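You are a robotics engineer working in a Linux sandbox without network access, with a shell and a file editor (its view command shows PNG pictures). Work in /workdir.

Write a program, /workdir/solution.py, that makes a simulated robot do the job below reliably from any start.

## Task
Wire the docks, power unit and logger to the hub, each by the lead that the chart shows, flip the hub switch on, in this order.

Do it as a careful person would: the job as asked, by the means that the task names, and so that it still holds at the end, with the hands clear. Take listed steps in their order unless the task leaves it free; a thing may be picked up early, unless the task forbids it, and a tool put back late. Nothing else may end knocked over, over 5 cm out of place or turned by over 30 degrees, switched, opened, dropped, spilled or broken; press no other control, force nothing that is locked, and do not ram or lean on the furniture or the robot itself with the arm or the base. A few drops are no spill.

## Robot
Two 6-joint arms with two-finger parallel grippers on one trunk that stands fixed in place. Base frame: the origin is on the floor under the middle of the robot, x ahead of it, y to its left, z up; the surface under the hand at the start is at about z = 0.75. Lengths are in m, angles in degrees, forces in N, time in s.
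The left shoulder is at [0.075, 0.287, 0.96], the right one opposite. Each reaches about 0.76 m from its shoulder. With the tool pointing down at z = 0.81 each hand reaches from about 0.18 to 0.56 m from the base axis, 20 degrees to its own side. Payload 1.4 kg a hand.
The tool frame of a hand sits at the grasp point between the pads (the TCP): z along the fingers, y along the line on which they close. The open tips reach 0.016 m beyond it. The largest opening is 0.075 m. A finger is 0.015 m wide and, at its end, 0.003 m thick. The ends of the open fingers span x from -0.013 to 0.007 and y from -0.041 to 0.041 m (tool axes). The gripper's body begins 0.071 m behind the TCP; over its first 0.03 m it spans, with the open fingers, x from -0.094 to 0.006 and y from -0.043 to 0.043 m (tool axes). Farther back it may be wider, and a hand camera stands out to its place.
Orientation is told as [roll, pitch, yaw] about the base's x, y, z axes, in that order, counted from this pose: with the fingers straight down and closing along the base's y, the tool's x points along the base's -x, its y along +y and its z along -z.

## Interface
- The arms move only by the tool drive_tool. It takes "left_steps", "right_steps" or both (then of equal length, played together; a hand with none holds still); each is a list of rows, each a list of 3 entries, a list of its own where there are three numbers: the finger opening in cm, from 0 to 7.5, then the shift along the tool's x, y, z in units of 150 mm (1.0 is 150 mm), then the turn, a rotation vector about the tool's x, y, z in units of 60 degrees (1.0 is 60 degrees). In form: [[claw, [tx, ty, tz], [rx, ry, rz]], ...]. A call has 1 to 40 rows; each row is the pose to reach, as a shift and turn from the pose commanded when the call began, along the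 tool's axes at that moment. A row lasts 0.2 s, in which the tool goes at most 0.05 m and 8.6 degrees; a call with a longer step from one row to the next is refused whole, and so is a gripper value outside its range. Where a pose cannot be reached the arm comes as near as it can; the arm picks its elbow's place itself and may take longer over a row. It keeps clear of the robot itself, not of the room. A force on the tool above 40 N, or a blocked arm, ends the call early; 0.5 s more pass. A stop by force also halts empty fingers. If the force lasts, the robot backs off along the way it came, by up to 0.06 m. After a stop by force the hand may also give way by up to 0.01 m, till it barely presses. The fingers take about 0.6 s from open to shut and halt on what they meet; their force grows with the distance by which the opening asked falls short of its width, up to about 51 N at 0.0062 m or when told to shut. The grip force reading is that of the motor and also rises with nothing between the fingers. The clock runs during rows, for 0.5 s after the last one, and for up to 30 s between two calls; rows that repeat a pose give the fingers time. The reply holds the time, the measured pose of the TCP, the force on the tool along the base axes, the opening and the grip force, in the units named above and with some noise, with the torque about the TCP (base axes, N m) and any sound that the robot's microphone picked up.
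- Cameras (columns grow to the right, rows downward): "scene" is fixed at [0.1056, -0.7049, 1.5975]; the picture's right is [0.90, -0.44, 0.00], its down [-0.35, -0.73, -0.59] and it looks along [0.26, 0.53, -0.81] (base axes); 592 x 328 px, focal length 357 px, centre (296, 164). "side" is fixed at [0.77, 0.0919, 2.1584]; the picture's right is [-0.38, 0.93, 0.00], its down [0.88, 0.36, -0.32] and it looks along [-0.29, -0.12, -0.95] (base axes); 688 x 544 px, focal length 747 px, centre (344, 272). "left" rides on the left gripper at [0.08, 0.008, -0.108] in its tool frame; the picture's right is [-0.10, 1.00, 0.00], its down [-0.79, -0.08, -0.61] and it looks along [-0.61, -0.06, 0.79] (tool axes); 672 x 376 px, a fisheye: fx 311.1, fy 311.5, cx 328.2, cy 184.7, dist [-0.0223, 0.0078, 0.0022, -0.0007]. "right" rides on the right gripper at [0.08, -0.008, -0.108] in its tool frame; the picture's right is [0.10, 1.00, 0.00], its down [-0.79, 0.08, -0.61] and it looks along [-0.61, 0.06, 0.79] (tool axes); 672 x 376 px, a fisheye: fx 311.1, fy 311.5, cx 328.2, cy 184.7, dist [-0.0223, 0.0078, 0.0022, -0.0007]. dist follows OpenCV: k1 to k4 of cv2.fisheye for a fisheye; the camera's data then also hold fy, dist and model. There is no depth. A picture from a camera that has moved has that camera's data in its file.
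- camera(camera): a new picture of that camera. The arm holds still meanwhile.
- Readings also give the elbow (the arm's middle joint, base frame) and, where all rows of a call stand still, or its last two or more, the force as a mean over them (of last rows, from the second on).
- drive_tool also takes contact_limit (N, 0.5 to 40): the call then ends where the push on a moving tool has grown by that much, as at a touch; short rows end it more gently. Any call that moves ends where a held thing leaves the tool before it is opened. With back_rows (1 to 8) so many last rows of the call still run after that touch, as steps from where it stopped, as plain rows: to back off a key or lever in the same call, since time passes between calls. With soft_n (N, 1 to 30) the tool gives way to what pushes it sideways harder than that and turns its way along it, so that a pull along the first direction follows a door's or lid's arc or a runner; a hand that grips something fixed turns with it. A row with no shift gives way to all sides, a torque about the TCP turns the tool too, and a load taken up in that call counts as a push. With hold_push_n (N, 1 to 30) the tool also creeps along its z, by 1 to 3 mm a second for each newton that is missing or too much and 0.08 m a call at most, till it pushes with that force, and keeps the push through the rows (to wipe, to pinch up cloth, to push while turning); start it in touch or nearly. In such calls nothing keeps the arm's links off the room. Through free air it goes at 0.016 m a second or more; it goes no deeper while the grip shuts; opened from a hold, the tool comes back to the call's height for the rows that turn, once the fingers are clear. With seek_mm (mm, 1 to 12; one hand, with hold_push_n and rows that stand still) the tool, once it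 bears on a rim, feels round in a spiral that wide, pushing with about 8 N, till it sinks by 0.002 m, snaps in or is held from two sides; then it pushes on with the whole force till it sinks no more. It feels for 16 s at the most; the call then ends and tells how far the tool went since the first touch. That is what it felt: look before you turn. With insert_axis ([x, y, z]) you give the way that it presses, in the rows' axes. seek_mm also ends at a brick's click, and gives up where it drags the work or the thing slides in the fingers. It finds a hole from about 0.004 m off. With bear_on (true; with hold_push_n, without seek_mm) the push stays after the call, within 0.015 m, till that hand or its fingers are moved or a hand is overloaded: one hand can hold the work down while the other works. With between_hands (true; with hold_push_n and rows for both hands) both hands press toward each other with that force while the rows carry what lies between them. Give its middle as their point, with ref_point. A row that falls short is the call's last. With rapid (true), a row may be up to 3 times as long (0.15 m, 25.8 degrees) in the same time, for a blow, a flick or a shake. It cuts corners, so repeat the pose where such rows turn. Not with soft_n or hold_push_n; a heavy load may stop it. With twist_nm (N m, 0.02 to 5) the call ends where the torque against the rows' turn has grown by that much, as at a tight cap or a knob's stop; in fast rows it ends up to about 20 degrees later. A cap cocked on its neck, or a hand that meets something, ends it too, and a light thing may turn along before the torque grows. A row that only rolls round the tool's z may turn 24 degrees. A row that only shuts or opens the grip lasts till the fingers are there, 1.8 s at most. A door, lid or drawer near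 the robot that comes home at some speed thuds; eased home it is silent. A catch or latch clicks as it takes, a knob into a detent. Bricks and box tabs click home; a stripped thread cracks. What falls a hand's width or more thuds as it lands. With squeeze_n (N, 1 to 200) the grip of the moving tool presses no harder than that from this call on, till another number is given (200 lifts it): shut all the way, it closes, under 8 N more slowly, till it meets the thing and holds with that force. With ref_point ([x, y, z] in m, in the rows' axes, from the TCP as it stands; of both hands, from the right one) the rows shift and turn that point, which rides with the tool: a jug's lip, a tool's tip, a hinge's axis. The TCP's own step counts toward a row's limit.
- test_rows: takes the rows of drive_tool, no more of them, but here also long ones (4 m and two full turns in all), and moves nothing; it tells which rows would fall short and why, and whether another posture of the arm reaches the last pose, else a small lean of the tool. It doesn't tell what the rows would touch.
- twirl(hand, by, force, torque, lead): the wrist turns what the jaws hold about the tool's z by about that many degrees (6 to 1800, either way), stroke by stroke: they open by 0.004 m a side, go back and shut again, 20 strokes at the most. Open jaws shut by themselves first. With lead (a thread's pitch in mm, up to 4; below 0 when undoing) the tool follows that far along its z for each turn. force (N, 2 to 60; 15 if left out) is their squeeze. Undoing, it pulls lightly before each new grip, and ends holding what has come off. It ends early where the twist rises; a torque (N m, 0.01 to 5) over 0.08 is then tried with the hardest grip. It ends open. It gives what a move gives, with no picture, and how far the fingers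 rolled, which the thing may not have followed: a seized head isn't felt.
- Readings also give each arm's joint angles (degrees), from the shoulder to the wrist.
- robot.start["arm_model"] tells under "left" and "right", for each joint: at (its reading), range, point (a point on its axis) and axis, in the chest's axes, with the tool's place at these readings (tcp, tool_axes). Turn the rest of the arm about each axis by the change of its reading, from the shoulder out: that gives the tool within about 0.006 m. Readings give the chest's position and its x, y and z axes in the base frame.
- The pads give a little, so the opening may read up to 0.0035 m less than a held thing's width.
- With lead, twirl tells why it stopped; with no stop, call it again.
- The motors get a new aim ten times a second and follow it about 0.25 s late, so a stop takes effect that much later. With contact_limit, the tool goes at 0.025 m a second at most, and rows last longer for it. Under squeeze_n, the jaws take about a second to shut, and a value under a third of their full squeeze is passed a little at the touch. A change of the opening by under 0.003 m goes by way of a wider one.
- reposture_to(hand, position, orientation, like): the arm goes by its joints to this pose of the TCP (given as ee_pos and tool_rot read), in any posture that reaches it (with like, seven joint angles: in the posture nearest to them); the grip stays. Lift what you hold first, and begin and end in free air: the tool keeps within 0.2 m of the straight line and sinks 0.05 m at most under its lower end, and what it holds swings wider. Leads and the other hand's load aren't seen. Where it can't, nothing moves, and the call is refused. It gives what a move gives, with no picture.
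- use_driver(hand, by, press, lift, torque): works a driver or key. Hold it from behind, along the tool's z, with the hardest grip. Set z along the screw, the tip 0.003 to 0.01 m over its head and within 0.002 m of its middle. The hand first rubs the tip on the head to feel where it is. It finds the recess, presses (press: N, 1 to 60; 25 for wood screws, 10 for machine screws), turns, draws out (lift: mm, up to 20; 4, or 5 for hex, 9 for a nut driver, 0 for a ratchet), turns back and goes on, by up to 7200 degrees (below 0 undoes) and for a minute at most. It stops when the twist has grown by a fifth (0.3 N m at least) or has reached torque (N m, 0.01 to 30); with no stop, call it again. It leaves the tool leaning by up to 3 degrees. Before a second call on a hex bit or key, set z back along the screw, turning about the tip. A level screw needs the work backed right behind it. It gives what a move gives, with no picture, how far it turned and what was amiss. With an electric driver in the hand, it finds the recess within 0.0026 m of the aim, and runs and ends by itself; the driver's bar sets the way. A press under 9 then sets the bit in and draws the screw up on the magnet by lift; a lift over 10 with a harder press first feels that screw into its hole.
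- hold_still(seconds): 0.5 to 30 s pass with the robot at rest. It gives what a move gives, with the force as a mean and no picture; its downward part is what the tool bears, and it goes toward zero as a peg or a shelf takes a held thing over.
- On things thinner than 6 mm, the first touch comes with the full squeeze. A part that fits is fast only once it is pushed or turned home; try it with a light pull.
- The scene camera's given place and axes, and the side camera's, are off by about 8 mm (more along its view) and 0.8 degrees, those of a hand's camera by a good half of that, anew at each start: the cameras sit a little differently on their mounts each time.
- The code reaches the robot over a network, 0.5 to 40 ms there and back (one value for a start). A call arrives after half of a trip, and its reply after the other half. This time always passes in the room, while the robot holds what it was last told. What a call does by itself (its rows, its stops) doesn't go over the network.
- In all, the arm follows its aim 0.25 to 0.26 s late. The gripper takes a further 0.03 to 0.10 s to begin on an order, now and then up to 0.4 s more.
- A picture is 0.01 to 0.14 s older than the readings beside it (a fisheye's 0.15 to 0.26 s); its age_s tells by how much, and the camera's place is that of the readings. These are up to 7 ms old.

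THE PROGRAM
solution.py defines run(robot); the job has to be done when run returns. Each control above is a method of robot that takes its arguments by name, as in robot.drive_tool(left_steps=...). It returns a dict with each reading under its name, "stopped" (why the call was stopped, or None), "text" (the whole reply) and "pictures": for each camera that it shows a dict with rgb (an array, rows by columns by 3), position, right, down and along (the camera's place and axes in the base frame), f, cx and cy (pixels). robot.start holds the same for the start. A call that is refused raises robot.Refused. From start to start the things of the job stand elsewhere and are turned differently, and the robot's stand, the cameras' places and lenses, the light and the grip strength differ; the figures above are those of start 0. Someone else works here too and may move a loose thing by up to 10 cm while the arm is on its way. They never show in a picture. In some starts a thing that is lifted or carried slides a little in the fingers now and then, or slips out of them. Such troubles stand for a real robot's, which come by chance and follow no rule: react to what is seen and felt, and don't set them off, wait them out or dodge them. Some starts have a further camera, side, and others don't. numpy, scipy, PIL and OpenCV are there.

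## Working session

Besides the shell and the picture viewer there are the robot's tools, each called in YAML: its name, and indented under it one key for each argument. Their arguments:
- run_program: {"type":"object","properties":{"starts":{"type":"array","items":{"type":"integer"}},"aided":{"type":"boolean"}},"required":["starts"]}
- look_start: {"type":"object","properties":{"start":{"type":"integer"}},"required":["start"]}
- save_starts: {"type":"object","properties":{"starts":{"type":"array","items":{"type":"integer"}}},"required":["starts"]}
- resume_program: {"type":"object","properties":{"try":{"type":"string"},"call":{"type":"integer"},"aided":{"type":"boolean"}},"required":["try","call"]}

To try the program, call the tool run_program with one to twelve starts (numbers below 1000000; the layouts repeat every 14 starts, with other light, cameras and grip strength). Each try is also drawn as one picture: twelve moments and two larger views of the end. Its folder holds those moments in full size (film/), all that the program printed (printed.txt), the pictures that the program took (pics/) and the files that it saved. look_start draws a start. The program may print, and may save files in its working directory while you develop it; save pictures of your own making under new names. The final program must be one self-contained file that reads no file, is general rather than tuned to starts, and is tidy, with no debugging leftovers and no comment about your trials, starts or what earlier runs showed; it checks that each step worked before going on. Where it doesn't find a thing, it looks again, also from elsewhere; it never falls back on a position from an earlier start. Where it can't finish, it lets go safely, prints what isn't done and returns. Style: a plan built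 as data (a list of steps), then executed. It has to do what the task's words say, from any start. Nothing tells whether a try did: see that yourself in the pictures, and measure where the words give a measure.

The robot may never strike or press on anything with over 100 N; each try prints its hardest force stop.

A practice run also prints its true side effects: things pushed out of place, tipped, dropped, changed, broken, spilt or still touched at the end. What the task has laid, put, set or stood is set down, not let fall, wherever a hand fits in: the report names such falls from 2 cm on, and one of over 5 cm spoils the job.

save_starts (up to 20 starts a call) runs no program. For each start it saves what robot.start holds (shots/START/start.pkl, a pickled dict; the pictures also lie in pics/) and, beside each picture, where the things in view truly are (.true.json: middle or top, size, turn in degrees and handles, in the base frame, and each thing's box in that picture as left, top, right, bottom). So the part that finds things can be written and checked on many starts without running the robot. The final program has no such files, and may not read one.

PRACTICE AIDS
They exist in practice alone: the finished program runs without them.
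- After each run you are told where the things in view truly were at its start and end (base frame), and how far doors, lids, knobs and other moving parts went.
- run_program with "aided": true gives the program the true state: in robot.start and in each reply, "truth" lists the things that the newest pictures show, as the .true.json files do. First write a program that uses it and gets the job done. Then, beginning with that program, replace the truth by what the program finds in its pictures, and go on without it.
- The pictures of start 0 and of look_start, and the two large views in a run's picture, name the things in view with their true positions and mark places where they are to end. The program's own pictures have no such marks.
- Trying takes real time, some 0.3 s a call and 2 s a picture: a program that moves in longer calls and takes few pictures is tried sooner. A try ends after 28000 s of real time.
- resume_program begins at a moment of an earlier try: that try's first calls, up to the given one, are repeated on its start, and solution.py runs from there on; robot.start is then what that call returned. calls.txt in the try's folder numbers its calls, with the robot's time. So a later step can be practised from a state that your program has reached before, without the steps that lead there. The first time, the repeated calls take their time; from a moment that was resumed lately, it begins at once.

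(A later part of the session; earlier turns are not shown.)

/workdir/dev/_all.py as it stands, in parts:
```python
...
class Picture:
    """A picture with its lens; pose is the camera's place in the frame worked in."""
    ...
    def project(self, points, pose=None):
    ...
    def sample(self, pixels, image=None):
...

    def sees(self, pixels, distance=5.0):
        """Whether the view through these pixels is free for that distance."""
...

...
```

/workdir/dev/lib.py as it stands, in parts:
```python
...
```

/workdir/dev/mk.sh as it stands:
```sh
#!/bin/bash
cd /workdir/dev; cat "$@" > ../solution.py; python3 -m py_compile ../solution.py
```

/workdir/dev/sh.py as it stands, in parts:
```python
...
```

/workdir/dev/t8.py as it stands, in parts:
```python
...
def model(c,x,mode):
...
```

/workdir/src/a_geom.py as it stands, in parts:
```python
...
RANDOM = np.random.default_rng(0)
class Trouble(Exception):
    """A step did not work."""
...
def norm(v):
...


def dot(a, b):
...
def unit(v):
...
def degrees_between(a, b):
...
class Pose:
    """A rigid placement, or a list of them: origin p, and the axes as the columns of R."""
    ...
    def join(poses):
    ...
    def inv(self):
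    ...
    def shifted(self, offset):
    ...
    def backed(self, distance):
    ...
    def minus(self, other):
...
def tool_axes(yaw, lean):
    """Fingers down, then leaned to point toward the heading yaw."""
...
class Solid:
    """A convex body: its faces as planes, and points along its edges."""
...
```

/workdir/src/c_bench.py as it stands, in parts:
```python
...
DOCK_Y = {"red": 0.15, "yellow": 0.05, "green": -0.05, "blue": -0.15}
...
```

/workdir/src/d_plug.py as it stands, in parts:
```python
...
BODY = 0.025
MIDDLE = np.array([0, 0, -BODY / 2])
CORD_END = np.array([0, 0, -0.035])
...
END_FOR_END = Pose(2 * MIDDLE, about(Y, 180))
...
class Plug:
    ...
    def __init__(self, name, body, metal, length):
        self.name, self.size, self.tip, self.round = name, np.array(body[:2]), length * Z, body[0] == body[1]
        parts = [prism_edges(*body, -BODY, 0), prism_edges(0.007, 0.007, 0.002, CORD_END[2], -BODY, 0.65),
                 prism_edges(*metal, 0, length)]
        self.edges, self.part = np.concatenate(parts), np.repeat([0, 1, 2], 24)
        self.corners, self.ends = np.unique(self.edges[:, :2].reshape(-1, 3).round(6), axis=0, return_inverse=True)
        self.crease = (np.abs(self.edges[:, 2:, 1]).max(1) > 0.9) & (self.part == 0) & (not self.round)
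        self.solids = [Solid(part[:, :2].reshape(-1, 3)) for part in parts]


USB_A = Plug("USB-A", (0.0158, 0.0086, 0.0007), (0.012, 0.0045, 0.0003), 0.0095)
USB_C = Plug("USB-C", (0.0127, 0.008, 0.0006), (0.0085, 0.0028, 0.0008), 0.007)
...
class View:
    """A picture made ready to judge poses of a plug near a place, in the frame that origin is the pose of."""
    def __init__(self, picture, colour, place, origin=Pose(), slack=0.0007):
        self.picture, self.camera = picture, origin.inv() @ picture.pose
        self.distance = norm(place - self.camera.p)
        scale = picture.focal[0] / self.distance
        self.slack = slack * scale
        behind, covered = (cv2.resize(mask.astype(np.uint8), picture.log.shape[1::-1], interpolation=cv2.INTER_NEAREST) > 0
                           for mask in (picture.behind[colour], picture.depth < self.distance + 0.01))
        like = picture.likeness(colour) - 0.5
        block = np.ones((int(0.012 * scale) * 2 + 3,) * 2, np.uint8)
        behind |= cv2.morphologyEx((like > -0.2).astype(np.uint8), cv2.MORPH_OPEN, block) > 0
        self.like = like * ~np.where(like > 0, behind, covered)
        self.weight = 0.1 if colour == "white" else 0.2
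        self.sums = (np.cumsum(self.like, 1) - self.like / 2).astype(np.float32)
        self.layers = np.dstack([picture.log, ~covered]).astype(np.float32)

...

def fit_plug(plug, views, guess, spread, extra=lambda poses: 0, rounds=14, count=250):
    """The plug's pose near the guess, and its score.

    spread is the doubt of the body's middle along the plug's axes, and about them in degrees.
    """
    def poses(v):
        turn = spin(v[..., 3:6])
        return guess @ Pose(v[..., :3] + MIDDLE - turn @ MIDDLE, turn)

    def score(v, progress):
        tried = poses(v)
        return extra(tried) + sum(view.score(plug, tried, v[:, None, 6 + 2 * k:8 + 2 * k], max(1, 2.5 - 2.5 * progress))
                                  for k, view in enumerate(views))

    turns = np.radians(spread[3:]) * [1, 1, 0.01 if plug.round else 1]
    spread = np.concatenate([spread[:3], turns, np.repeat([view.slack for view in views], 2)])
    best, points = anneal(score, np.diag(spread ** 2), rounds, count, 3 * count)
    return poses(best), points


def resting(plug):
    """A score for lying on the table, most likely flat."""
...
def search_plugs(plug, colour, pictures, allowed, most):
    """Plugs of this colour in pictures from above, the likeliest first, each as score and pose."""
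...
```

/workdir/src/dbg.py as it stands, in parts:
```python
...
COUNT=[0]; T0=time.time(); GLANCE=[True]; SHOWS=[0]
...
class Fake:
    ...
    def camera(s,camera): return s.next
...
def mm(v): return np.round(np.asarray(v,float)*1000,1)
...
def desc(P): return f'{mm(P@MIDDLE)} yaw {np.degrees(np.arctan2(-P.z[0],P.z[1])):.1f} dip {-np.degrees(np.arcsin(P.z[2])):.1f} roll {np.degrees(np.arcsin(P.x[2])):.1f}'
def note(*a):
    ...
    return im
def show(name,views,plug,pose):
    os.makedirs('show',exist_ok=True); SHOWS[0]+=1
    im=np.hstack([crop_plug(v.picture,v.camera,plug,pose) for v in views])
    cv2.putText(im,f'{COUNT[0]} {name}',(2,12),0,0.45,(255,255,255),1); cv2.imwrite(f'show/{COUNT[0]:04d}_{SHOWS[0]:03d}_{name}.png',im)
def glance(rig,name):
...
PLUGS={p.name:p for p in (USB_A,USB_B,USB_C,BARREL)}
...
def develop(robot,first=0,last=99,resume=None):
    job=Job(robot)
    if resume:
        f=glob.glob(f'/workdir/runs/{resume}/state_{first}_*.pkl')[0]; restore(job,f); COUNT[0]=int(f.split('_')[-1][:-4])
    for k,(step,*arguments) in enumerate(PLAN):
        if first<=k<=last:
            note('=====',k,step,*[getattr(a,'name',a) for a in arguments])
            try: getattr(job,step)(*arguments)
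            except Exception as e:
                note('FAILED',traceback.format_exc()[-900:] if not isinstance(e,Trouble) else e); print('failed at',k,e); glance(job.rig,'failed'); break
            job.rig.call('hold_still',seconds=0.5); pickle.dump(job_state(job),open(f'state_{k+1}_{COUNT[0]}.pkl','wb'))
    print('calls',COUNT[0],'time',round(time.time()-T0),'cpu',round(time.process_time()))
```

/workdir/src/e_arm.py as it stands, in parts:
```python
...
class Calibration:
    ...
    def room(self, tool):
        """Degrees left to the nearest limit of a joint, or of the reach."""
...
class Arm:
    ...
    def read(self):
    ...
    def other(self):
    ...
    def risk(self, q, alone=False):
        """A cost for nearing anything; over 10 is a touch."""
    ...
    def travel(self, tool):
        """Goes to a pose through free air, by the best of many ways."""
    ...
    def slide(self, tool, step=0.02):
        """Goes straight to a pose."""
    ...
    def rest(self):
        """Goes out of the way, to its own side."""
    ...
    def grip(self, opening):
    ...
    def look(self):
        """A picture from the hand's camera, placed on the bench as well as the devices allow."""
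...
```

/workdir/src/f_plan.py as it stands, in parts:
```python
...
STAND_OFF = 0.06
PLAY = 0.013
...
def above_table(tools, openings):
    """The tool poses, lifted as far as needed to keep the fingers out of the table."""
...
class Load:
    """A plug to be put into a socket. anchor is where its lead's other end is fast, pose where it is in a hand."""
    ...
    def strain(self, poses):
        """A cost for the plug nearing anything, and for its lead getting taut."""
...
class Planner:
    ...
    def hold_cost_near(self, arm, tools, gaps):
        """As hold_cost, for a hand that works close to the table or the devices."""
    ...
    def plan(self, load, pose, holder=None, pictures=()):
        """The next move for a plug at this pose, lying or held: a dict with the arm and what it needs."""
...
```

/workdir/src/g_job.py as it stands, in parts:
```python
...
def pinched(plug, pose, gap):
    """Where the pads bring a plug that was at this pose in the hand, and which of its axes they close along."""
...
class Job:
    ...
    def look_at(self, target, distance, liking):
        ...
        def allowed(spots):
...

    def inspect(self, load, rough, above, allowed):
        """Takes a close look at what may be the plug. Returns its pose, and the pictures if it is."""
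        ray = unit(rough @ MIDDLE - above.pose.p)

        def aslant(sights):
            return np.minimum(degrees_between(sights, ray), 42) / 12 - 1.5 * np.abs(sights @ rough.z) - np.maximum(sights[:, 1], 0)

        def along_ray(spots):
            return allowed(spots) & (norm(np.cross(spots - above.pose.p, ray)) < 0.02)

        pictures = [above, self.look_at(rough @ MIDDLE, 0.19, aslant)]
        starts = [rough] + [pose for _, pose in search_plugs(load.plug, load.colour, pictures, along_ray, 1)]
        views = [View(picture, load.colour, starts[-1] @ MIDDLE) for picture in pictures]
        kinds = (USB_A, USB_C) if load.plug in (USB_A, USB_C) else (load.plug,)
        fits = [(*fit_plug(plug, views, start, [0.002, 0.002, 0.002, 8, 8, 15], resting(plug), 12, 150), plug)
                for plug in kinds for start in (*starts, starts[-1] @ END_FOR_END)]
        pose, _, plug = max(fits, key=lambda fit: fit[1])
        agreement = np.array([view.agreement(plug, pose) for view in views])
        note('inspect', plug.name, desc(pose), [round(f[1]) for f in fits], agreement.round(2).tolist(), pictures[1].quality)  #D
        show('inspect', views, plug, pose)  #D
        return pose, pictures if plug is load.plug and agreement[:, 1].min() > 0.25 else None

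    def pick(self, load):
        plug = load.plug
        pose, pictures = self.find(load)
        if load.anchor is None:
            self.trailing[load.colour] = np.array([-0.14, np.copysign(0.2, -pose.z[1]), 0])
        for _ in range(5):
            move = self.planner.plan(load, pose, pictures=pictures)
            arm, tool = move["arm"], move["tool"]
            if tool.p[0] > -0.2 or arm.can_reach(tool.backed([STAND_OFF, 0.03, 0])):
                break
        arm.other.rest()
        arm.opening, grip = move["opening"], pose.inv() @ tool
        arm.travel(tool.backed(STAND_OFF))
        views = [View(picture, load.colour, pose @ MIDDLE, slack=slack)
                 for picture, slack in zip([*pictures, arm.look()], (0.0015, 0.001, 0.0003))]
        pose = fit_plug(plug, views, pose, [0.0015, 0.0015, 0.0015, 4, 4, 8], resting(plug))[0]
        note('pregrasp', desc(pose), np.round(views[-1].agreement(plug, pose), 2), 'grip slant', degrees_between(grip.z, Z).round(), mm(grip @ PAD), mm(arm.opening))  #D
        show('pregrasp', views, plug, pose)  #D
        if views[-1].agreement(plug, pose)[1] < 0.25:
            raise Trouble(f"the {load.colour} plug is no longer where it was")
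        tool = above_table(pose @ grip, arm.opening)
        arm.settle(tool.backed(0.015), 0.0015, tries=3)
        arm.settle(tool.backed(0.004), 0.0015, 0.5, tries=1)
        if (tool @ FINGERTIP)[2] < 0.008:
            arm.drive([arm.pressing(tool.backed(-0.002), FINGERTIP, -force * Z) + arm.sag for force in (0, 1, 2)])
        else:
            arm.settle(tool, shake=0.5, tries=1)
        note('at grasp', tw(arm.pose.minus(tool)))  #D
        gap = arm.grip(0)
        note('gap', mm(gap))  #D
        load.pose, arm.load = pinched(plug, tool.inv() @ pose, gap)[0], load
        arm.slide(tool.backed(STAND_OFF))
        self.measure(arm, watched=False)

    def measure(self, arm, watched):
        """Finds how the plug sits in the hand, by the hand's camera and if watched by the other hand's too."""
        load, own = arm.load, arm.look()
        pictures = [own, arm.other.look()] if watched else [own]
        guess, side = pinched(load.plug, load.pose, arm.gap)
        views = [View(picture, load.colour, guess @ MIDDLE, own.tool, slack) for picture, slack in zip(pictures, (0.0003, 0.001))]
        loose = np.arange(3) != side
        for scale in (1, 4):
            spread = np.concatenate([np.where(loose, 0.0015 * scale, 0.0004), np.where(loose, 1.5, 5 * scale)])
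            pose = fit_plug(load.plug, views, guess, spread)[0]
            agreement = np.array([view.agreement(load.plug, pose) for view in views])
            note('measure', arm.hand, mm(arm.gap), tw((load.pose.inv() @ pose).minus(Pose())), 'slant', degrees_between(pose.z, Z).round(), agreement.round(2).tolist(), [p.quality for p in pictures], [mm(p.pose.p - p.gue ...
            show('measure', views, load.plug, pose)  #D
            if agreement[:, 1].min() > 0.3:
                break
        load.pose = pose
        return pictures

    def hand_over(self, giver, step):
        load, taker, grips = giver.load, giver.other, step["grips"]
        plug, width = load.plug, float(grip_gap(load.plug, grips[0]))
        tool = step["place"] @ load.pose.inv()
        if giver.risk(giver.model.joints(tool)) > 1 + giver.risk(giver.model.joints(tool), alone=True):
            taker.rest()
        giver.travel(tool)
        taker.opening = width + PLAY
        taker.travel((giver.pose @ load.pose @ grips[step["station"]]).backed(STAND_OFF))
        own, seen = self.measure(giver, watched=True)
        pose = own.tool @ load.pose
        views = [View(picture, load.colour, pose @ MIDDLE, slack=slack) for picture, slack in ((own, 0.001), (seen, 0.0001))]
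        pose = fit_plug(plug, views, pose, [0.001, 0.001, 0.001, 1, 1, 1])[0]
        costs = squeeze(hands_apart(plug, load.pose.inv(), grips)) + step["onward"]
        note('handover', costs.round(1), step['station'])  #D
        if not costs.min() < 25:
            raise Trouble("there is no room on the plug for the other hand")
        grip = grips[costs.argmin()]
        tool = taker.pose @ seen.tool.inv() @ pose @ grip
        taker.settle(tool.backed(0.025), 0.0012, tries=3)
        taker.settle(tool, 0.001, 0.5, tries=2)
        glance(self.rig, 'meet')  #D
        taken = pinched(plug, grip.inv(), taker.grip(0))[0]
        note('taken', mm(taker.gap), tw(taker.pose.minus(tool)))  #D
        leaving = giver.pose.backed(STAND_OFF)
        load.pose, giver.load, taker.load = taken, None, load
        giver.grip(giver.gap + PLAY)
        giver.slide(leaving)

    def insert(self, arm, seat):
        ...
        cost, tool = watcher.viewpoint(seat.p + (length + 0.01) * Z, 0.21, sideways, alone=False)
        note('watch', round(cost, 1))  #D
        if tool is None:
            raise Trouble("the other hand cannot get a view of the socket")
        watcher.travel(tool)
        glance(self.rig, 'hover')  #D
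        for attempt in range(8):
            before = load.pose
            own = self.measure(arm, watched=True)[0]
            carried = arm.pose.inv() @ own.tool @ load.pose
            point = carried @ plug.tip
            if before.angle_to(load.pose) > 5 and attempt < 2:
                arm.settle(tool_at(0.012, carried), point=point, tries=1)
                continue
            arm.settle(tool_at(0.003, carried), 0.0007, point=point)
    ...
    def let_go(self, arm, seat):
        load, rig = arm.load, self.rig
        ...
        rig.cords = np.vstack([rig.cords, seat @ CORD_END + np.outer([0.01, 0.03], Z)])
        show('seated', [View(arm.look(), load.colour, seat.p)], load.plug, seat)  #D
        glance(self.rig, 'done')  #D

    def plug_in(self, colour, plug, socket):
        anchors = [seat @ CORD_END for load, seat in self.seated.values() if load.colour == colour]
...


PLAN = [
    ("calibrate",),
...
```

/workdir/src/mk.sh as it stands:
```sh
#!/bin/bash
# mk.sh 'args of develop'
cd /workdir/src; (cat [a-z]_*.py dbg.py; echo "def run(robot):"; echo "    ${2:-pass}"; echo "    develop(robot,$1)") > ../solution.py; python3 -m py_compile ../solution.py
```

```bash
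cd /workdir; for s in 0 3; do grep -v travel runs/023_start$s/notes.txt | cut -c1-260; done; python3 dev/sh.py 023_start0 show; cp view/a.png view/b.png;  python3 dev/sh.py 023_start3 show; python3 -c "
import cv2,numpy as np
cv2.imwrite('view/a.png',np.vstack([cv2.imread('view/b.png'),cv2.imread('view/a.png')]))"
```

```text
[0 0s] ===== 0 calibrate
[4 14s] left (120, 0.92) [-21.3  25.4   3.4]mm [ 2.8  4.1 -0.9]deg
[6 20s] left (116, 0.84) [ 0.1  0.8 -1. ]mm [ 0.2 -0.  -0. ]deg
[8 24s] left (113, 0.8) [ 3.2  0.6 -0.2]mm [ 0.1  0.2 -0. ]deg
[10 29s] left (82, 0.71) [-1.2 -1.5  0.3]mm [-0.  -0.3 -0.1]deg
[12 33s] left (83, 0.83) [ 1.2  0.7 -0.7]mm [ 0.1 -0.   0.2]deg
[14 37s] left (80, 0.68) [ 0.4  0.7 -0.2]mm [-0.2  0.2 -0.1]deg
[16 40s] left (108, 0.85) [ 0.3 -0.1  0.1]mm [-0.   0.1  0. ]deg
[20 49s] tips [ 4.9 -1.6  4.5 -1.8]
[20 49s] left 9 [-3.3  0.  -1.7] [ 0.5  0.3 -0.1 -0.2  0.5 -0.6  3.6 -0.9 -1.4] [-13.8  20.4  -0.5]
[23 59s] right (146, 0.91) [-13.4  10.6   0.9]mm [ 0.3 -1.7 -1.1]deg
[25 67s] right (108, 0.82) [-2.8  1.7 -0.4]mm [-0.3  0.2  0.1]deg
[27 72s] right (109, 0.78) [-3.5 -1.3 -0.1]mm [0.2 0.  0.1]deg
[29 78s] right (75, 0.69) [-0.6 -1.1 -0.6]mm [-0.1  0.1 -0.2]deg
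[31 82s] right (84, 0.87) [-0.4  1.4 -0.1]mm [-0.2  0.1  0.2]deg
[33 88s] right (80, 0.64) [-0.2 -0.5  0.1]mm [0.1 0.1 0. ]deg
[35 91s] right (96, 0.83) [-0.2 -0.3  0.1]mm [-0.1  0.1 -0. ]deg
[39 98s] tips [ 0.9 -1.1 -0.4 -1. ]
[39 98s] right 9 [4.4 4.8 0.7] [ 0.2  0.4  0.3  0.3 -0.2 -0.1 -2.2  1.2  1.3] [-35.2  20.8   1.5]
[41 105s] ===== 1 plug_in yellow USB-A 2
[43 109s] search yellow [-160.    0.    0.] (56, 0.88) [(68, [-183.2, -99.8, 4.9]), (27, [-179.5, -418.6, 4.5]), (1, [-184.6, -130.0, 4.4])]
[45 114s] inspect USB-A [-183.7  -95.4    7.5] yaw 2.9 dip -2.0 roll 1.4 [234, 241, 187, 201, 216, 181] [[0.73, 0.57], [0.96, 0.61]] (76, 0.9)
[45 115s] plan left 1 5.3 start 0.9 seat 0.1 3 ('left', ((123), (1), (-1.0)), ((45), (0), (-25.0)), (0.0), (1.5), (0.8))
[48 123s] pregrasp [-183.2  -95.6    6.1] yaw 2.3 dip -2.1 roll 1.8 [0.25 0.51] grip slant 123.0 [ 0.1  3.7 -0.9] 30.9
[50 126s] left settle [ 0.1 -1.3  2.1] [-0.6  0.7 -0.7] [-0.04  0.07  0.23 -0.17  0.04  0.08]
[51 128s] left settle [ 0.4  1.5 -1.7] [ 0.02 -0.01  0.15 -0.17 -0.03  0.13]
[52 128s] at grasp [-0.8  1.1 -0.3]mm [ 0.3  0.2 -0. ]deg
[53 130s] gap 14.7
[55 133s] measure left 14.7 [ 0.1  8.1 -0.9]mm [-22.3   0.2  -1.1]deg slant 145.0 [[0.25, 0.39]] [(51, 0.75)] [array([-1.2, -0.5, -1. ])]
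[55 133s] plan left 1 4.9 start 0.5 seat 0.1 2 ('left', ((0), 0, (-13.0)), ((45), (0), (-23.0)), (0.1), (1.6), (0.6))
[59 144s] measure left 14.7 [-0.5  1.3  1. ]mm [-2.7 -1.9  1.2]deg slant 148.0 [[0.06, 0.57], [0.35, 0.49]] [(21, 0.66), (71, 0.88)] [array([0., 0., 0.]), array([ 0.2, -0.3,  1.2])]
[59 144s] handover [inf 4.2 2.9 2.5 2.7 3.5 4.7 inf inf inf inf inf inf inf inf inf inf inf] 4
[60 148s] right settle [ 0.1  0.4 -0.9] [0. 0. 0. 0. 0. 0.]
[62 155s] right settle [ 1.5 -2.8 -0.4] [ 1.2 -2.1 -1.8] [ 0.41  0.09 -0.22  0.06 -0.83 -0.07]
[64 158s] FAILED the fingers are 0.0 mm apart, which is no side of the plug
[0 0s] ===== 0 calibrate
[4 11s] left (132, 0.87) [-34.7 -29.    1.8]mm [-3.  -0.9 -1.7]deg
[6 17s] left (115, 0.83) [-0.9  4.6 -0.5]mm [ 0.2 -0.2  0.1]deg
[8 22s] left (102, 0.7) [-4.4  2.5  1.6]mm [ 0.3 -0.2  0.2]deg
[10 27s] left (76, 0.65) [-0.7  0.3 -0.4]mm [ 0.1 -0.2  0.1]deg
[12 31s] left (83, 0.86) [ 2.  -0.7 -0.5]mm [0.  0.3 0. ]deg
[14 36s] left (77, 0.59) [-0.3  1.5 -0.6]mm [ 0.   0.1 -0. ]deg
[16 39s] left (100, 0.81) [0.1 0.5 0. ]mm [ 0.  0. -0.]deg
[20 47s] tips [ 1.4 -0.6  0.8 -0.8]
[20 47s] left 9 [ 4.3  2.1 -4.4] [ 0.4  0.2 -0.1 -0.6 -0.1 -1.  -3.7 -1.9 -2.3] [-45.2 -31.1   2.2]
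[23 59s] right (143, 0.92) [ 25.1 -13.1  -4.1]mm [-2.7  1.6  7.4]deg
[25 65s] right (114, 0.83) [-3.2 -0.1  0.4]mm [ 0.2 -0.1  0.1]deg
[27 71s] right (117, 0.82) [ 0.9  0.7 -0.7]mm [-0.7 -0.1 -0.1]deg
[29 78s] right (78, 0.69) [ 1.9  0.5 -1. ]mm [-0.2  0.1  0.1]deg
[31 82s] right (87, 0.9) [ 1.1 -1.2 -1.2]mm [-0.1  0.2  0.1]deg
[33 87s] right (74, 0.64) [-1.1  0.  -0.9]mm [-0.2  0.   0.1]deg
[35 91s] right (107, 0.87) [0.1 0.1 0.3]mm [ 0.1  0.  -0. ]deg
[39 98s] tips [1.6 0.4 0.9 1.4]
[39 98s] right 9 [-2.1 -1.6  2.2] [-0.5  0.7  0.2  0.3 -0.  -0.2  1.6  0.6 -6.9] [-17.9 -26.1   0.9]
[41 104s] ===== 1 plug_in yellow USB-A 2
[43 109s] search yellow [-160.    0.    0.] (66, 0.89) [(122, [-236.3, -27.4, 71.2]), (111, [-261.4, -26.8, 5.4]), (66, [-253.8, -56.4, 18.4])]
[46 117s] inspect USB-A [-254.2  -21.2    8.9] yaw 176.8 dip -26.6 roll -17.9 [22, 195, 169, 35, 172, 161] [[1.12, 0.49], [0.93, 0.34]] (54, 0.76)
[46 118s] plan left 1 6.0 start 0.9 seat 0.1 6 ('left', ((-90), (3), (-3.0)), ((45), (2), (-25.0)), (0.0), (2.2), (0.8))
[49 123s] pregrasp [-253.2  -20.9    9.3] yaw -178.4 dip -24.8 roll -15.1 [0.24 0.4 ] grip slant 90.0 [-0.4  1.  -2.5] 31.7
[51 126s] left settle [-0.1  1.  -1.2] [ 0.1 -0.2  0.7] [ 0.02 -0.09 -0.06 -0.01 -0.06  0.04]
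[52 127s] left settle [-0.   0.2  0.5] [ 0.02 -0.09 -0.06 -0.01 -0.06  0.04]
[53 128s] at grasp [ 0.1  1.1 -1.6]mm [0.2 0.2 0.2]deg
[54 129s] gap 14.8
[56 133s] measure left 14.8 [0.2 0.9 4.2]mm [-1.2  1.  -3. ]deg slant 91.0 [[0.24, 0.36]] [(46, 0.75)] [array([-1. ,  0. , -1.1])]
[56 133s] plan left 1 6.0 start 0.3 seat 0.1 1 ('left', ((0), 0, (-13.0)), ((45), (2), (-27.0)), (0.4), (2.0), (1.3))
[60 149s] measure left 14.8 [-0.1 -4.6  3.4]mm [14.6  0.6  5.4]deg slant 77.0 [[0.48, 0.39], [0.54, 0.42]] [(54, 0.84), (0, 0.0)] [array([-0.6, -0.1, -0.1]), array([0., 0., 0.])]
[60 149s] handover [inf inf inf inf inf inf inf inf inf inf inf inf inf inf inf inf inf inf] 2
[60 149s] FAILED there is no room on the plug for the other hand
4
4
```

View /workdir/view/a.png

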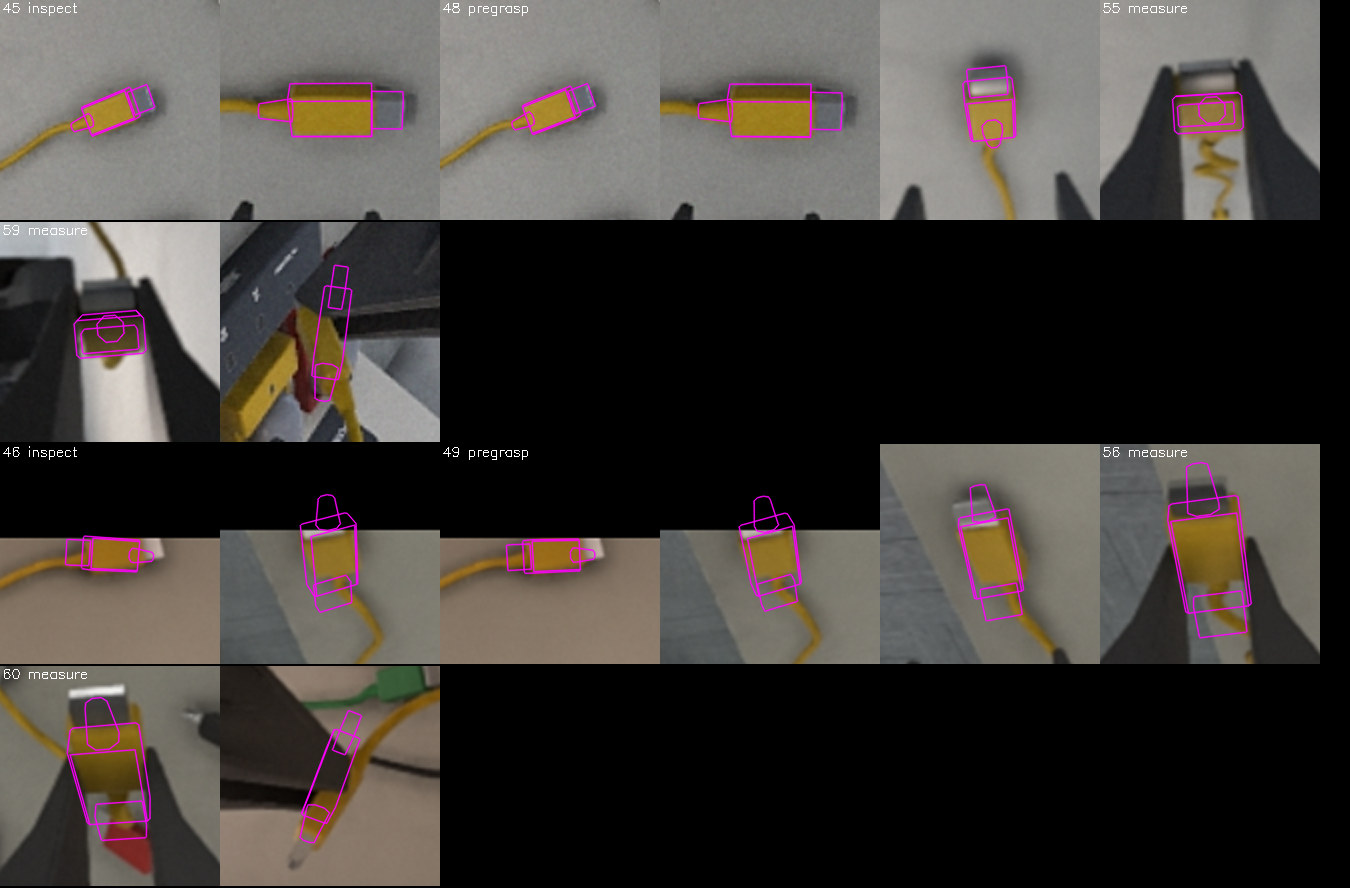

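```bash
cd /workdir; cat > dev/ed.py <<'E'
def sub(f,a,b):
    f='/workdir/src/'+f; s=open(f).read(); assert s.count(a)==1,(f,a,s.count(a)); open(f,'w').write(s.replace(a,b))
def between(f,a,b,new):
    f='/workdir/src/'+f; s=open(f).read(); assert s.count(a)==1,(f,a,s.count(a)); i=s.index(a); j=s.index(b,i+1) if b else len(s); open(f,'w').write(s[:i]+new+s[j:])
E
cd dev; python3 - <<'E'
from ed import *
sub('d_plug.py','''        self.solids = [Solid(part[:, :2].reshape(-1, 3)) for part in parts]
''','''        self.body = np.array([[*-self.size / 2, -BODY], [*self.size / 2, 0]])
        self.metal = np.array([[x * metal[0], 0, z * length] for x in (-0.3, 0, 0.3) for z in (0.2, 0.4, 0.6, 0.85)])
''')
between('d_plug.py','''        self.like = like * ~np.where''','''def fit_plug''','''        known = ~np.where(like > 0, behind, covered)
        self.like = like * known
        self.weight, self.vivid = 0.1 if colour == "white" else 0.2, colour in DOCK_Y
        amounts = np.dstack([self.like, known, np.ones_like(like)])
        self.sums = (np.cumsum(amounts, 1) - amounts / 2).astype(np.float32)
        self.layers = np.dstack([picture.log, ~covered]).astype(np.float32)

    def evidence(self, plug, poses, shifts=0.0, blur=1.0):
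        """For each pose: the lead's colour in the outline, the outline's area, sharp edges, and all edges in view."""
        seen = self.camera.inv() @ poses
        eye = seen.inv().p
        corners, metal = ((self.picture.project(seen @ points, Pose()) + shifts).astype(np.float32)
                          for points in (plug.corners, plug.metal))
        left, right = (eye @ plug.edges[:, k].T > dot(plug.edges[:, 0], plug.edges[:, k]) for k in (2, 3))
        pose, edge = np.nonzero(((left != right) | left & plug.crease) & (seen.p[:, 2:] > 0.08))
        start = corners[pose, plug.ends[2 * edge]]
        run, outline = corners[pose, plug.ends[2 * edge + 1]] - start, right[pose, edge] * 1.0 - left[pose, edge]
        pixels = start[:, None] + run[:, None] * np.linspace(0.1, 0.9, 5, dtype=np.float32)[:, None]

        def total(amount):
            return np.bincount(pose, amount, len(poses))

        inside, plastic = outline * run[:, 1] * self.picture.sample(pixels, self.sums).mean(1).T, plug.part[edge] < 2
        crossings = (plug.body[:, None, None] - plug.metal) / (eye[:, None] - plug.metal + 1e-9)
        enter, leave = crossings.min(0).max(-1), crossings.max(0).min(-1)
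        before, behind, like = (leave > enter) & (enter < 0), (leave > enter) & (enter > 0), self.picture.sample(metal, self.like)
        stray = (before * like + self.vivid * ~behind * np.maximum(like, 0)).mean(1) * total(inside[2] * ~plastic)
        aside = (blur * unit(run)[:, None, ::-1] * [1, -1]).astype(np.float32)
        one, two = (self.picture.sample(pixels + s * aside, self.layers) for s in (1, -1))
        free = one[..., 3] * two[..., 3]
        contrast = norm(np.einsum("nkc,nk->nc", (one - two)[..., :3], free)) / (free.sum(1) + 0.1)
        shown = np.where(outline != 0, 1, 0.4) * np.where(plastic, 1, 1 - behind.mean(1)[pose])
        length = shown * norm(run) * free.mean(1)
        return (total(inside[0] * plastic) - stray, total(inside[1] * plastic),
                total(length * contrast / (contrast + 0.2 * blur)), total(length))

    def score(self, plug, poses, shifts=0.0, blur=1.0):
        colour, _, sharp, length = self.evidence(plug, poses, shifts, blur)
        return self.weight * colour + 0.6 * (sharp - 0.3 * length)

    def agreement(self, plug, pose):
        """How well the colour fills the outline, from -1 to 1, and how sharp the edges are, from 0 to 1."""
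        shifts = 0.5 * np.stack(np.meshgrid(range(-4, 5), range(-4, 5)), -1).reshape(-1, 1, 2)
        poses = pose.shifted(np.zeros((len(shifts), 3)))
        best = self.score(plug, poses, shifts).argmax()
        colour, area, sharp, length = (amount[best] for amount in self.evidence(plug, poses, shifts))
        return 2 * colour / max(area, 30), sharp / max(length, 30)


''')
between('g_job.py','    def inspect(','    def pick(','''    def inspect(self, load, pose, above, allowed):
        """Takes a close look at what may be the plug. Returns its pose, and two pictures if it is."""
        ray, pictures = unit(pose @ MIDDLE - above.pose.p), [above]
        kinds = (USB_A, USB_C) if load.plug in (USB_A, USB_C) else (load.plug,)
        pose = pose.shifted(ray * max((pose @ MIDDLE)[2] - 0.015, 0) / max(-ray[2], 0.3))

        def framed(picture):
            return picture.sees(picture.project(pose @ (1.3 * load.plug.corners)), norm(pose.p - picture.pose.p)).mean() > 0.9

        def aslant(sights):
            apart = sum(np.minimum(degrees_between(sights, pose.p - picture.pose.p), 42) / 12 for picture in pictures)
            return apart - 1.5 * np.abs(sights @ pose.z) - np.maximum(sights[:, 1], 0) - 3 * sights[:, 2] * (not pictures)

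        def along_ray(spots):
            return allowed(spots) & (norm(np.cross(spots - above.pose.p, ray)) < 0.025)

        for _ in range(3):
            pictures = [picture for picture in pictures if framed(picture)][-1:]
            pictures.append(self.look_at(pose @ MIDDLE, 0.19, aslant))
            starts = [pose] + [pose for _, pose in search_plugs(load.plug, load.colour, pictures, along_ray, 1)]
            views = [View(picture, load.colour, starts[-1] @ MIDDLE) for picture in pictures]
            fits = [(*fit_plug(plug, views, start, [0.002, 0.002, 0.002, 8, 8, 15], resting(plug), 12, 150), plug)
                    for plug in kinds for start in (*starts, starts[-1] @ END_FOR_END)]
            pose, _, plug = max(fits, key=lambda fit: fit[1])
            agreement = np.array([view.agreement(plug, pose) for view in views])
            note('inspect', plug.name, desc(pose), [round(f[1]) for f in fits], agreement.round(2).tolist(), pictures[-1].quality)  #D
            show('inspect', views, plug, pose, starts[-1])  #D
            if agreement[-1, 1] < 0.25 and framed(pictures[-1]):
                break
            if sum(map(framed, pictures)) == 2:
                return pose, pictures if plug is load.plug and agreement[:, 1].min() > 0.25 else None
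        return pose, None

''')
sub('g_job.py','''        arm.slide(tool.backed(STAND_OFF))
        self.measure(arm, watched=False)
''','''        arm.slide(tool.backed(STAND_OFF))
''')
between('g_job.py','    def measure(','    def hand_over(','''    def measure(self, arm):
        """Finds how the plug sits in the hand, by both hands' cameras, and returns their pictures."""
        load, pictures = arm.load, [arm.look(), arm.other.look()]
        guess, side = pinched(load.plug, load.pose, arm.gap)
        views = [View(picture, load.colour, guess @ MIDDLE, pictures[0].tool, slack)
                 for picture, slack in zip(pictures, (0.0003, 0.001))]
        loose, fits = np.arange(3) != side, []
        for scale in (1, 3, 3):
            spread = np.concatenate([np.where(loose, 0.0015 * scale, 0.0004), np.where(loose, 1.5, 6 * scale)])
            fits.append(fit_plug(load.plug, views, guess, spread))
        pose = max(fits, key=lambda fit: fit[1])[0]
        agreement = np.array([view.agreement(load.plug, pose) for view in views])
        note('measure', arm.hand, mm(arm.gap), mm(pose @ MIDDLE - load.pose @ MIDDLE), np.degrees(pose.minus(load.pose)[3:]).round(1), 'slant', degrees_between(pose.z, Z).round(), [round(f[1]) for f in fits], agreement.round(2).tolist(), [p.quality for p in pictures], *[mm(p.pose.p - p.guess.p) for p in pictures])  #D
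        show('measure', views, load.plug, pose, guess)  #D
        load.pose = pose
        return pictures

''')
sub('g_job.py','self.measure(giver, watched=True)','self.measure(giver)')
sub('g_job.py','self.measure(arm, watched=True)','self.measure(arm)')
sub('g_job.py',"show('pregrasp', views, plug, pose)","show('pregrasp', views, plug, pose, pose)")
sub('g_job.py',"load.plug, seat)  #D","load.plug, seat, seat)  #D")
between('g_job.py','    def plug_in(','PLAN = [','''    def lay_down(self, arm):
        """Sets the plug down on the table in front of the hub."""
        load, count = arm.load, 3000
        tools = Pose(RANDOM.uniform([-0.16, -0.3, 0], [-0.08, 0.3, 0], (count, 3)),
                     tool_axes(RANDOM.uniform(-180, 180, count), RANDOM.uniform(-35, 50, count)))
        tools = above_table(tools.shifted((0.003 - (tools @ load.pose @ load.plug.corners)[..., 2].min(1))[:, None] * Z), arm.gap)
        plugs = tools @ load.pose
        toward = 0 if load.anchor is None else dot(plugs.z, unit(load.anchor - plugs.p))
        costs = (self.planner.hold_cost_near(arm, tools, arm.gap + PLAY) + load.strain(plugs.shifted(0.04 * Z))
                 + 3 * np.abs(plugs.z[:, 2]) + 2 * toward + 5 * norm(tools.p - arm.pose.p))
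        tool = tools[costs.argmin()]
        arm.other.rest()
        arm.travel(tool.backed(STAND_OFF))
        arm.slide(tool)
        self.trailing[load.colour], arm.load = tool.p * [1, 1, 0], None
        arm.grip(arm.gap + PLAY)
        arm.slide(tool.backed(STAND_OFF))

    @property
    def holder(self):
        return next((arm for arm in self.arms.values() if arm.load), None)

    def get_clear(self, keep):
        """After trouble: frees the hands, and sets the plug down unless it is to be kept."""
        for arm in sorted(self.arms.values(), key=lambda arm: arm.load is not None):
            if arm.load and arm.grip(0) < 0.001:
                arm.load = None
            if not arm.load and arm.opening < 0.02:
                arm.grip(max(arm.gap + PLAY, 0.02))
            ways = Pose.join([arm.pose.backed(0.05), arm.pose.shifted(0.04 * Z)])
            ways = ways[arm.model.room(ways) > 1]
            if len(ways) and arm.risk(arm.q) > 3:
                arm.slide(ways[0])
        if self.holder and not keep:
            self.lay_down(self.holder)

    def plug_in(self, colour, plug, socket):
        """Brings one end of a lead into its socket, trying again after trouble."""
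        anchors = [seat @ CORD_END for load, seat in self.seated.values() if load.colour == colour]
        load, troubles = Load(self.rig, colour, plug, socket, anchors[0] if anchors else None), 0
        for _ in range(24):
            try:
                if self.holder is None:
                    self.pick(load)
                move = self.planner.plan(load, self.holder.pose @ load.pose, self.holder)
                if not move["passes"]:
                    return self.insert(self.holder, move["seat"])
                self.hand_over(self.holder, move["passes"][0])
            except Trouble as trouble:
                note('TROUBLE', trouble)  #D
                glance(self.rig, 'trouble')  #D
                troubles += 1
                self.get_clear(keep=troubles % 2)
                if troubles == 4:
                    break
        raise Trouble(f"the {colour} plug did not get into the socket {socket}")


''')
sub('dbg.py','''def show(name,views,plug,pose):
    os.makedirs('show',exist_ok=True); SHOWS[0]+=1
''','''_vinit=View.__init__
def _vi(self,picture,colour,place,origin=Pose(),slack=0.0007):
    _vinit(self,picture,colour,place,origin,slack); self.args=(colour,place,(np.array(origin.p),np.array(origin.R)),slack)
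View.__init__=_vi
_pinit=Picture.__init__
def _pi(self,data): _pinit(self,data); self.data={k:v for k,v in data.items()}
Picture.__init__=_pi
def show(name,views,plug,pose,guess):
    os.makedirs('show',exist_ok=True); SHOWS[0]+=1; P=lambda p:(np.array(p.p),np.array(p.R))
    pickle.dump(([(v.picture.data,P(v.picture.pose),v.picture.depth.astype(np.float16),v.picture.behind[v.args[0]],v.args) for v in views],plug.name,P(pose),P(guess)),open(f'show/{COUNT[0]:04d}_{SHOWS[0]:03d}_{name}.pkl','wb'))
''')
sub('dbg.py',"print('failed at',k,e); glance(job.rig,'failed'); break","print('failed at',k,e); glance(job.rig,'failed')\n            if job.holder: break")
E
cat >> lib.py <<'E'
def load_show(f):
    vs,name,pose,guess=pickle.load(open(f,'rb')); views=[]
    for data,pp,depth,behind,(colour,place,origin,slack) in vs:
        p=Picture(data); p.pose=Pose(*pp); p.depth=depth.astype(np.float32); p.behind[colour]=behind
        views.append(View(p,colour,place,Pose(*origin),slack))
    return views,PLUGS[name],Pose(*pose),Pose(*guess)
E
cd ..; df -h /workdir | tail -1; du -sh runs; src/mk.sh 'last=4'
```

```text
/dev/vda        252G  2.9G   79G   4% /
572M	runs
```

run_program:
  starts: [0,3,5]

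```text
start 0: the program ran to its end; ended at 830 s after 425 calls; force stops 0; side effects: none; picture: runs/024_start0/film.png
truly, at the start (base frame, m): red lead middle [0.281, 0.067, 0.752]; red plug middle [0.269, -0.095, 0.754], turned 171.0 degrees; red plug middle [0.273, 0.229, 0.754], turned 2.0 degrees; yellow lead middle [0.307, -0.35, 0.752]; yellow plug middle [0.306, -0.185, 0.754], turned 1.0 degrees; yellow plug middle [0.31, -0.514, 0.754], turned -179.0 degrees; green lead middle [0.294, 0.172, 0.754]; green plug middle [0.256, 0.012, 0.755], turned 166.0 degrees; green plug middle [0.333, 0.331, 0.754], turned -14.0 degrees; blue lead middle [0.386, -0.348, 0.752]; blue plug middle [0.379, -0.184, 0.754], turned 2.0 degrees; blue plug middle [0.391, -0.512, 0.754], turned -178.0 degrees; black lead middle [0.319, 0.084, 0.753]; black plug middle [0.31, -0.081, 0.755], turned 177.0 degrees; black plug middle [0.329, 0.249, 0.755], turned -3.0 degrees; white lead middle [0.43, -0.282, 0.753]
truly, at the end (base frame, m): red lead middle [0.279, 0.069, 0.752]; red plug middle [0.268, -0.094, 0.754], turned 174.0 degrees; red plug middle [0.273, 0.232, 0.754], turned 4.0 degrees; yellow lead middle [0.417, -0.008, 0.785]; yellow plug middle [0.489, -0.073, 0.792], turned 1.0 degrees; yellow plug middle [0.317, -0.006, 0.76], turned -15.0 degrees; green lead middle [0.407, -0.104, 0.783]; green plug middle [0.486, -0.106, 0.792], turned -180.0 degrees; green plug middle [0.432, -0.1, 0.761], turned -92.0 degrees; blue lead middle [0.386, -0.348, 0.752]; blue plug middle [0.379, -0.184, 0.754], turned 3.0 degrees; blue plug middle [0.391, -0.512, 0.754], turned -178.0 degrees; black lead middle [0.331, 0.061, 0.753]; black plug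 middle [0.307, -0.102, 0.755], turned 167.0 degrees; black plug middle [0.334, 0.226, 0.755], turned 3.0 degrees; white lead middle [0.43, -0.285, 0.753]
failed at 2 the yellow plug did not get into the socket yellow dock
failed at 4 the green plug did not get into the socket green dock
calls 425 time 1133 cpu 144

start 3: the program ran to its end; ended at 913 s after 496 calls; force stops 0; side effects: none; picture: runs/024_start3/film.png
truly, at the start (base frame, m): red lead middle [0.354, 0.172, 0.752]; red plug middle [0.367, 0.008, 0.754], turned -175.0 degrees; red plug middle [0.34, 0.335, 0.754], turned 5.0 degrees; yellow lead middle [0.245, -0.224, 0.752]; yellow plug middle [0.236, -0.059, 0.754], turned 3.0 degrees; yellow plug middle [0.255, -0.388, 0.754], turned -177.0 degrees; green lead middle [0.319, 0.243, 0.752]; green plug middle [0.339, 0.08, 0.754], turned -166.0 degrees; green plug middle [0.316, 0.406, 0.754], turned 0.0 degrees; blue lead middle [0.319, -0.28, 0.752]; blue plug middle [0.336, -0.116, 0.754], turned -6.0 degrees; blue plug middle [0.301, -0.443, 0.754], turned 174.0 degrees; black lead middle [0.288, 0.192, 0.753]; black plug middle [0.303, 0.027, 0.755], turned -174.0 degrees; black plug middle [0.274, 0.356, 0.755], turned 7.0 degrees; white lead middle [0.409, -0.264, 0.753]
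truly, at the end (base frame, m): red lead middle [0.412, 0.108, 0.753]; red plug middle [0.341, -0.037, 0.754], turned -37.0 degrees; red plug middle [0.443, 0.267, 0.754], turned 180.0 degrees; yellow lead middle [0.512, -0.008, 0.812]; yellow plug middle [0.489, -0.023, 0.791], turned 2.0 degrees; yellow plug middle [0.564, 0.01, 0.793], turned 1.0 degrees; green lead middle [0.504, -0.128, 0.817]; green plug middle [0.437, -0.069, 0.763], turned 142.0 degrees; green plug middle [0.563, -0.09, 0.792], turned -2.0 degrees; blue lead middle [0.315, -0.278, 0.752]; blue plug middle [0.346, -0.121, 0.754], turned -23.0 degrees; blue plug middle [0.301, -0.44, 0.754], turned 175.0 degrees; black lead middle [0.312, 0.186, 0.753]; black plug middle [0.301, 0.025, 0.755], turned 163.0 degrees; white lead middle [0.409, -0.264, 0.753]; white plug middle [0.428, -0.098, 0.756], turned -5.0 degrees
failed at 3 the green plug did not get into the socket 3
calls 496 time 1496 cpu 128

start 5: the program ran to its end; ended at 364 s after 186 calls; force stops 0; side effects: none; picture: runs/024_start5/film.png
truly, at the start (base frame, m): red lead middle [0.376, 0.118, 0.752]; red plug middle [0.377, -0.047, 0.754], turned -180.0 degrees; red plug middle [0.375, 0.282, 0.754], turned 0.0 degrees; yellow lead middle [0.269, -0.348, 0.757]; yellow plug middle [0.298, -0.185, 0.755], turned -9.0 degrees; yellow plug middle [0.246, -0.51, 0.754], turned 171.0 degrees; green lead middle [0.312, 0.112, 0.752]; green plug middle [0.32, -0.053, 0.754], turned -177.0 degrees; green plug middle [0.305, 0.276, 0.754], turned 3.0 degrees; blue lead middle [0.277, -0.234, 0.752]; blue plug middle [0.286, -0.07, 0.754], turned -3.0 degrees; blue plug middle [0.266, -0.398, 0.754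], turned 177.0 degrees; black lead middle [0.402, 0.026, 0.753]; black plug middle [0.376, -0.137, 0.755], turned 171.0 degrees; black plug middle [0.429, 0.189, 0.755], turned -9.0 degrees; white lead middle [0.41, -0.383, 0.753]
truly, at the end (base frame, m): red lead middle [0.377, 0.118, 0.752]; red plug middle [0.377, -0.047, 0.754], turned -180.0 degrees; red plug middle [0.375, 0.282, 0.754], turned 0.0 degrees; yellow lead middle [0.53, -0.202, 0.813]; yellow plug middle [0.489, -0.121, 0.792], turned 0.0 degrees; yellow plug middle [0.497, -0.334, 0.758], turned -120.0 degrees; green lead middle [0.423, -0.086, 0.81]; green plug middle [0.488, -0.156, 0.791], turned -179.0 degrees; green plug middle [0.36, 0.04, 0.757], turned 98.0 degrees; blue lead middle [0.277, -0.234, 0.752]; blue plug middle [0.286, -0.07, 0.754], turned -3.0 degrees; blue plug middle [0.266, -0.398, 0.754], turned 175.0 degrees; black lead middle [0.402, 0.026, 0.753]; black plug middle [0.376, -0.137, 0.755], turned 171.0 degrees; black plug middle [0.429, 0.189, 0.755], turned -9.0 degrees; white lead middle [0.415, -0.382, 0.753]
failed at 2 cannot reshape array of size 0 into shape (0,2,newaxis)
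failed at 4 the green plug did not get into the socket green dock
calls 186 time 491 cpu 67
```

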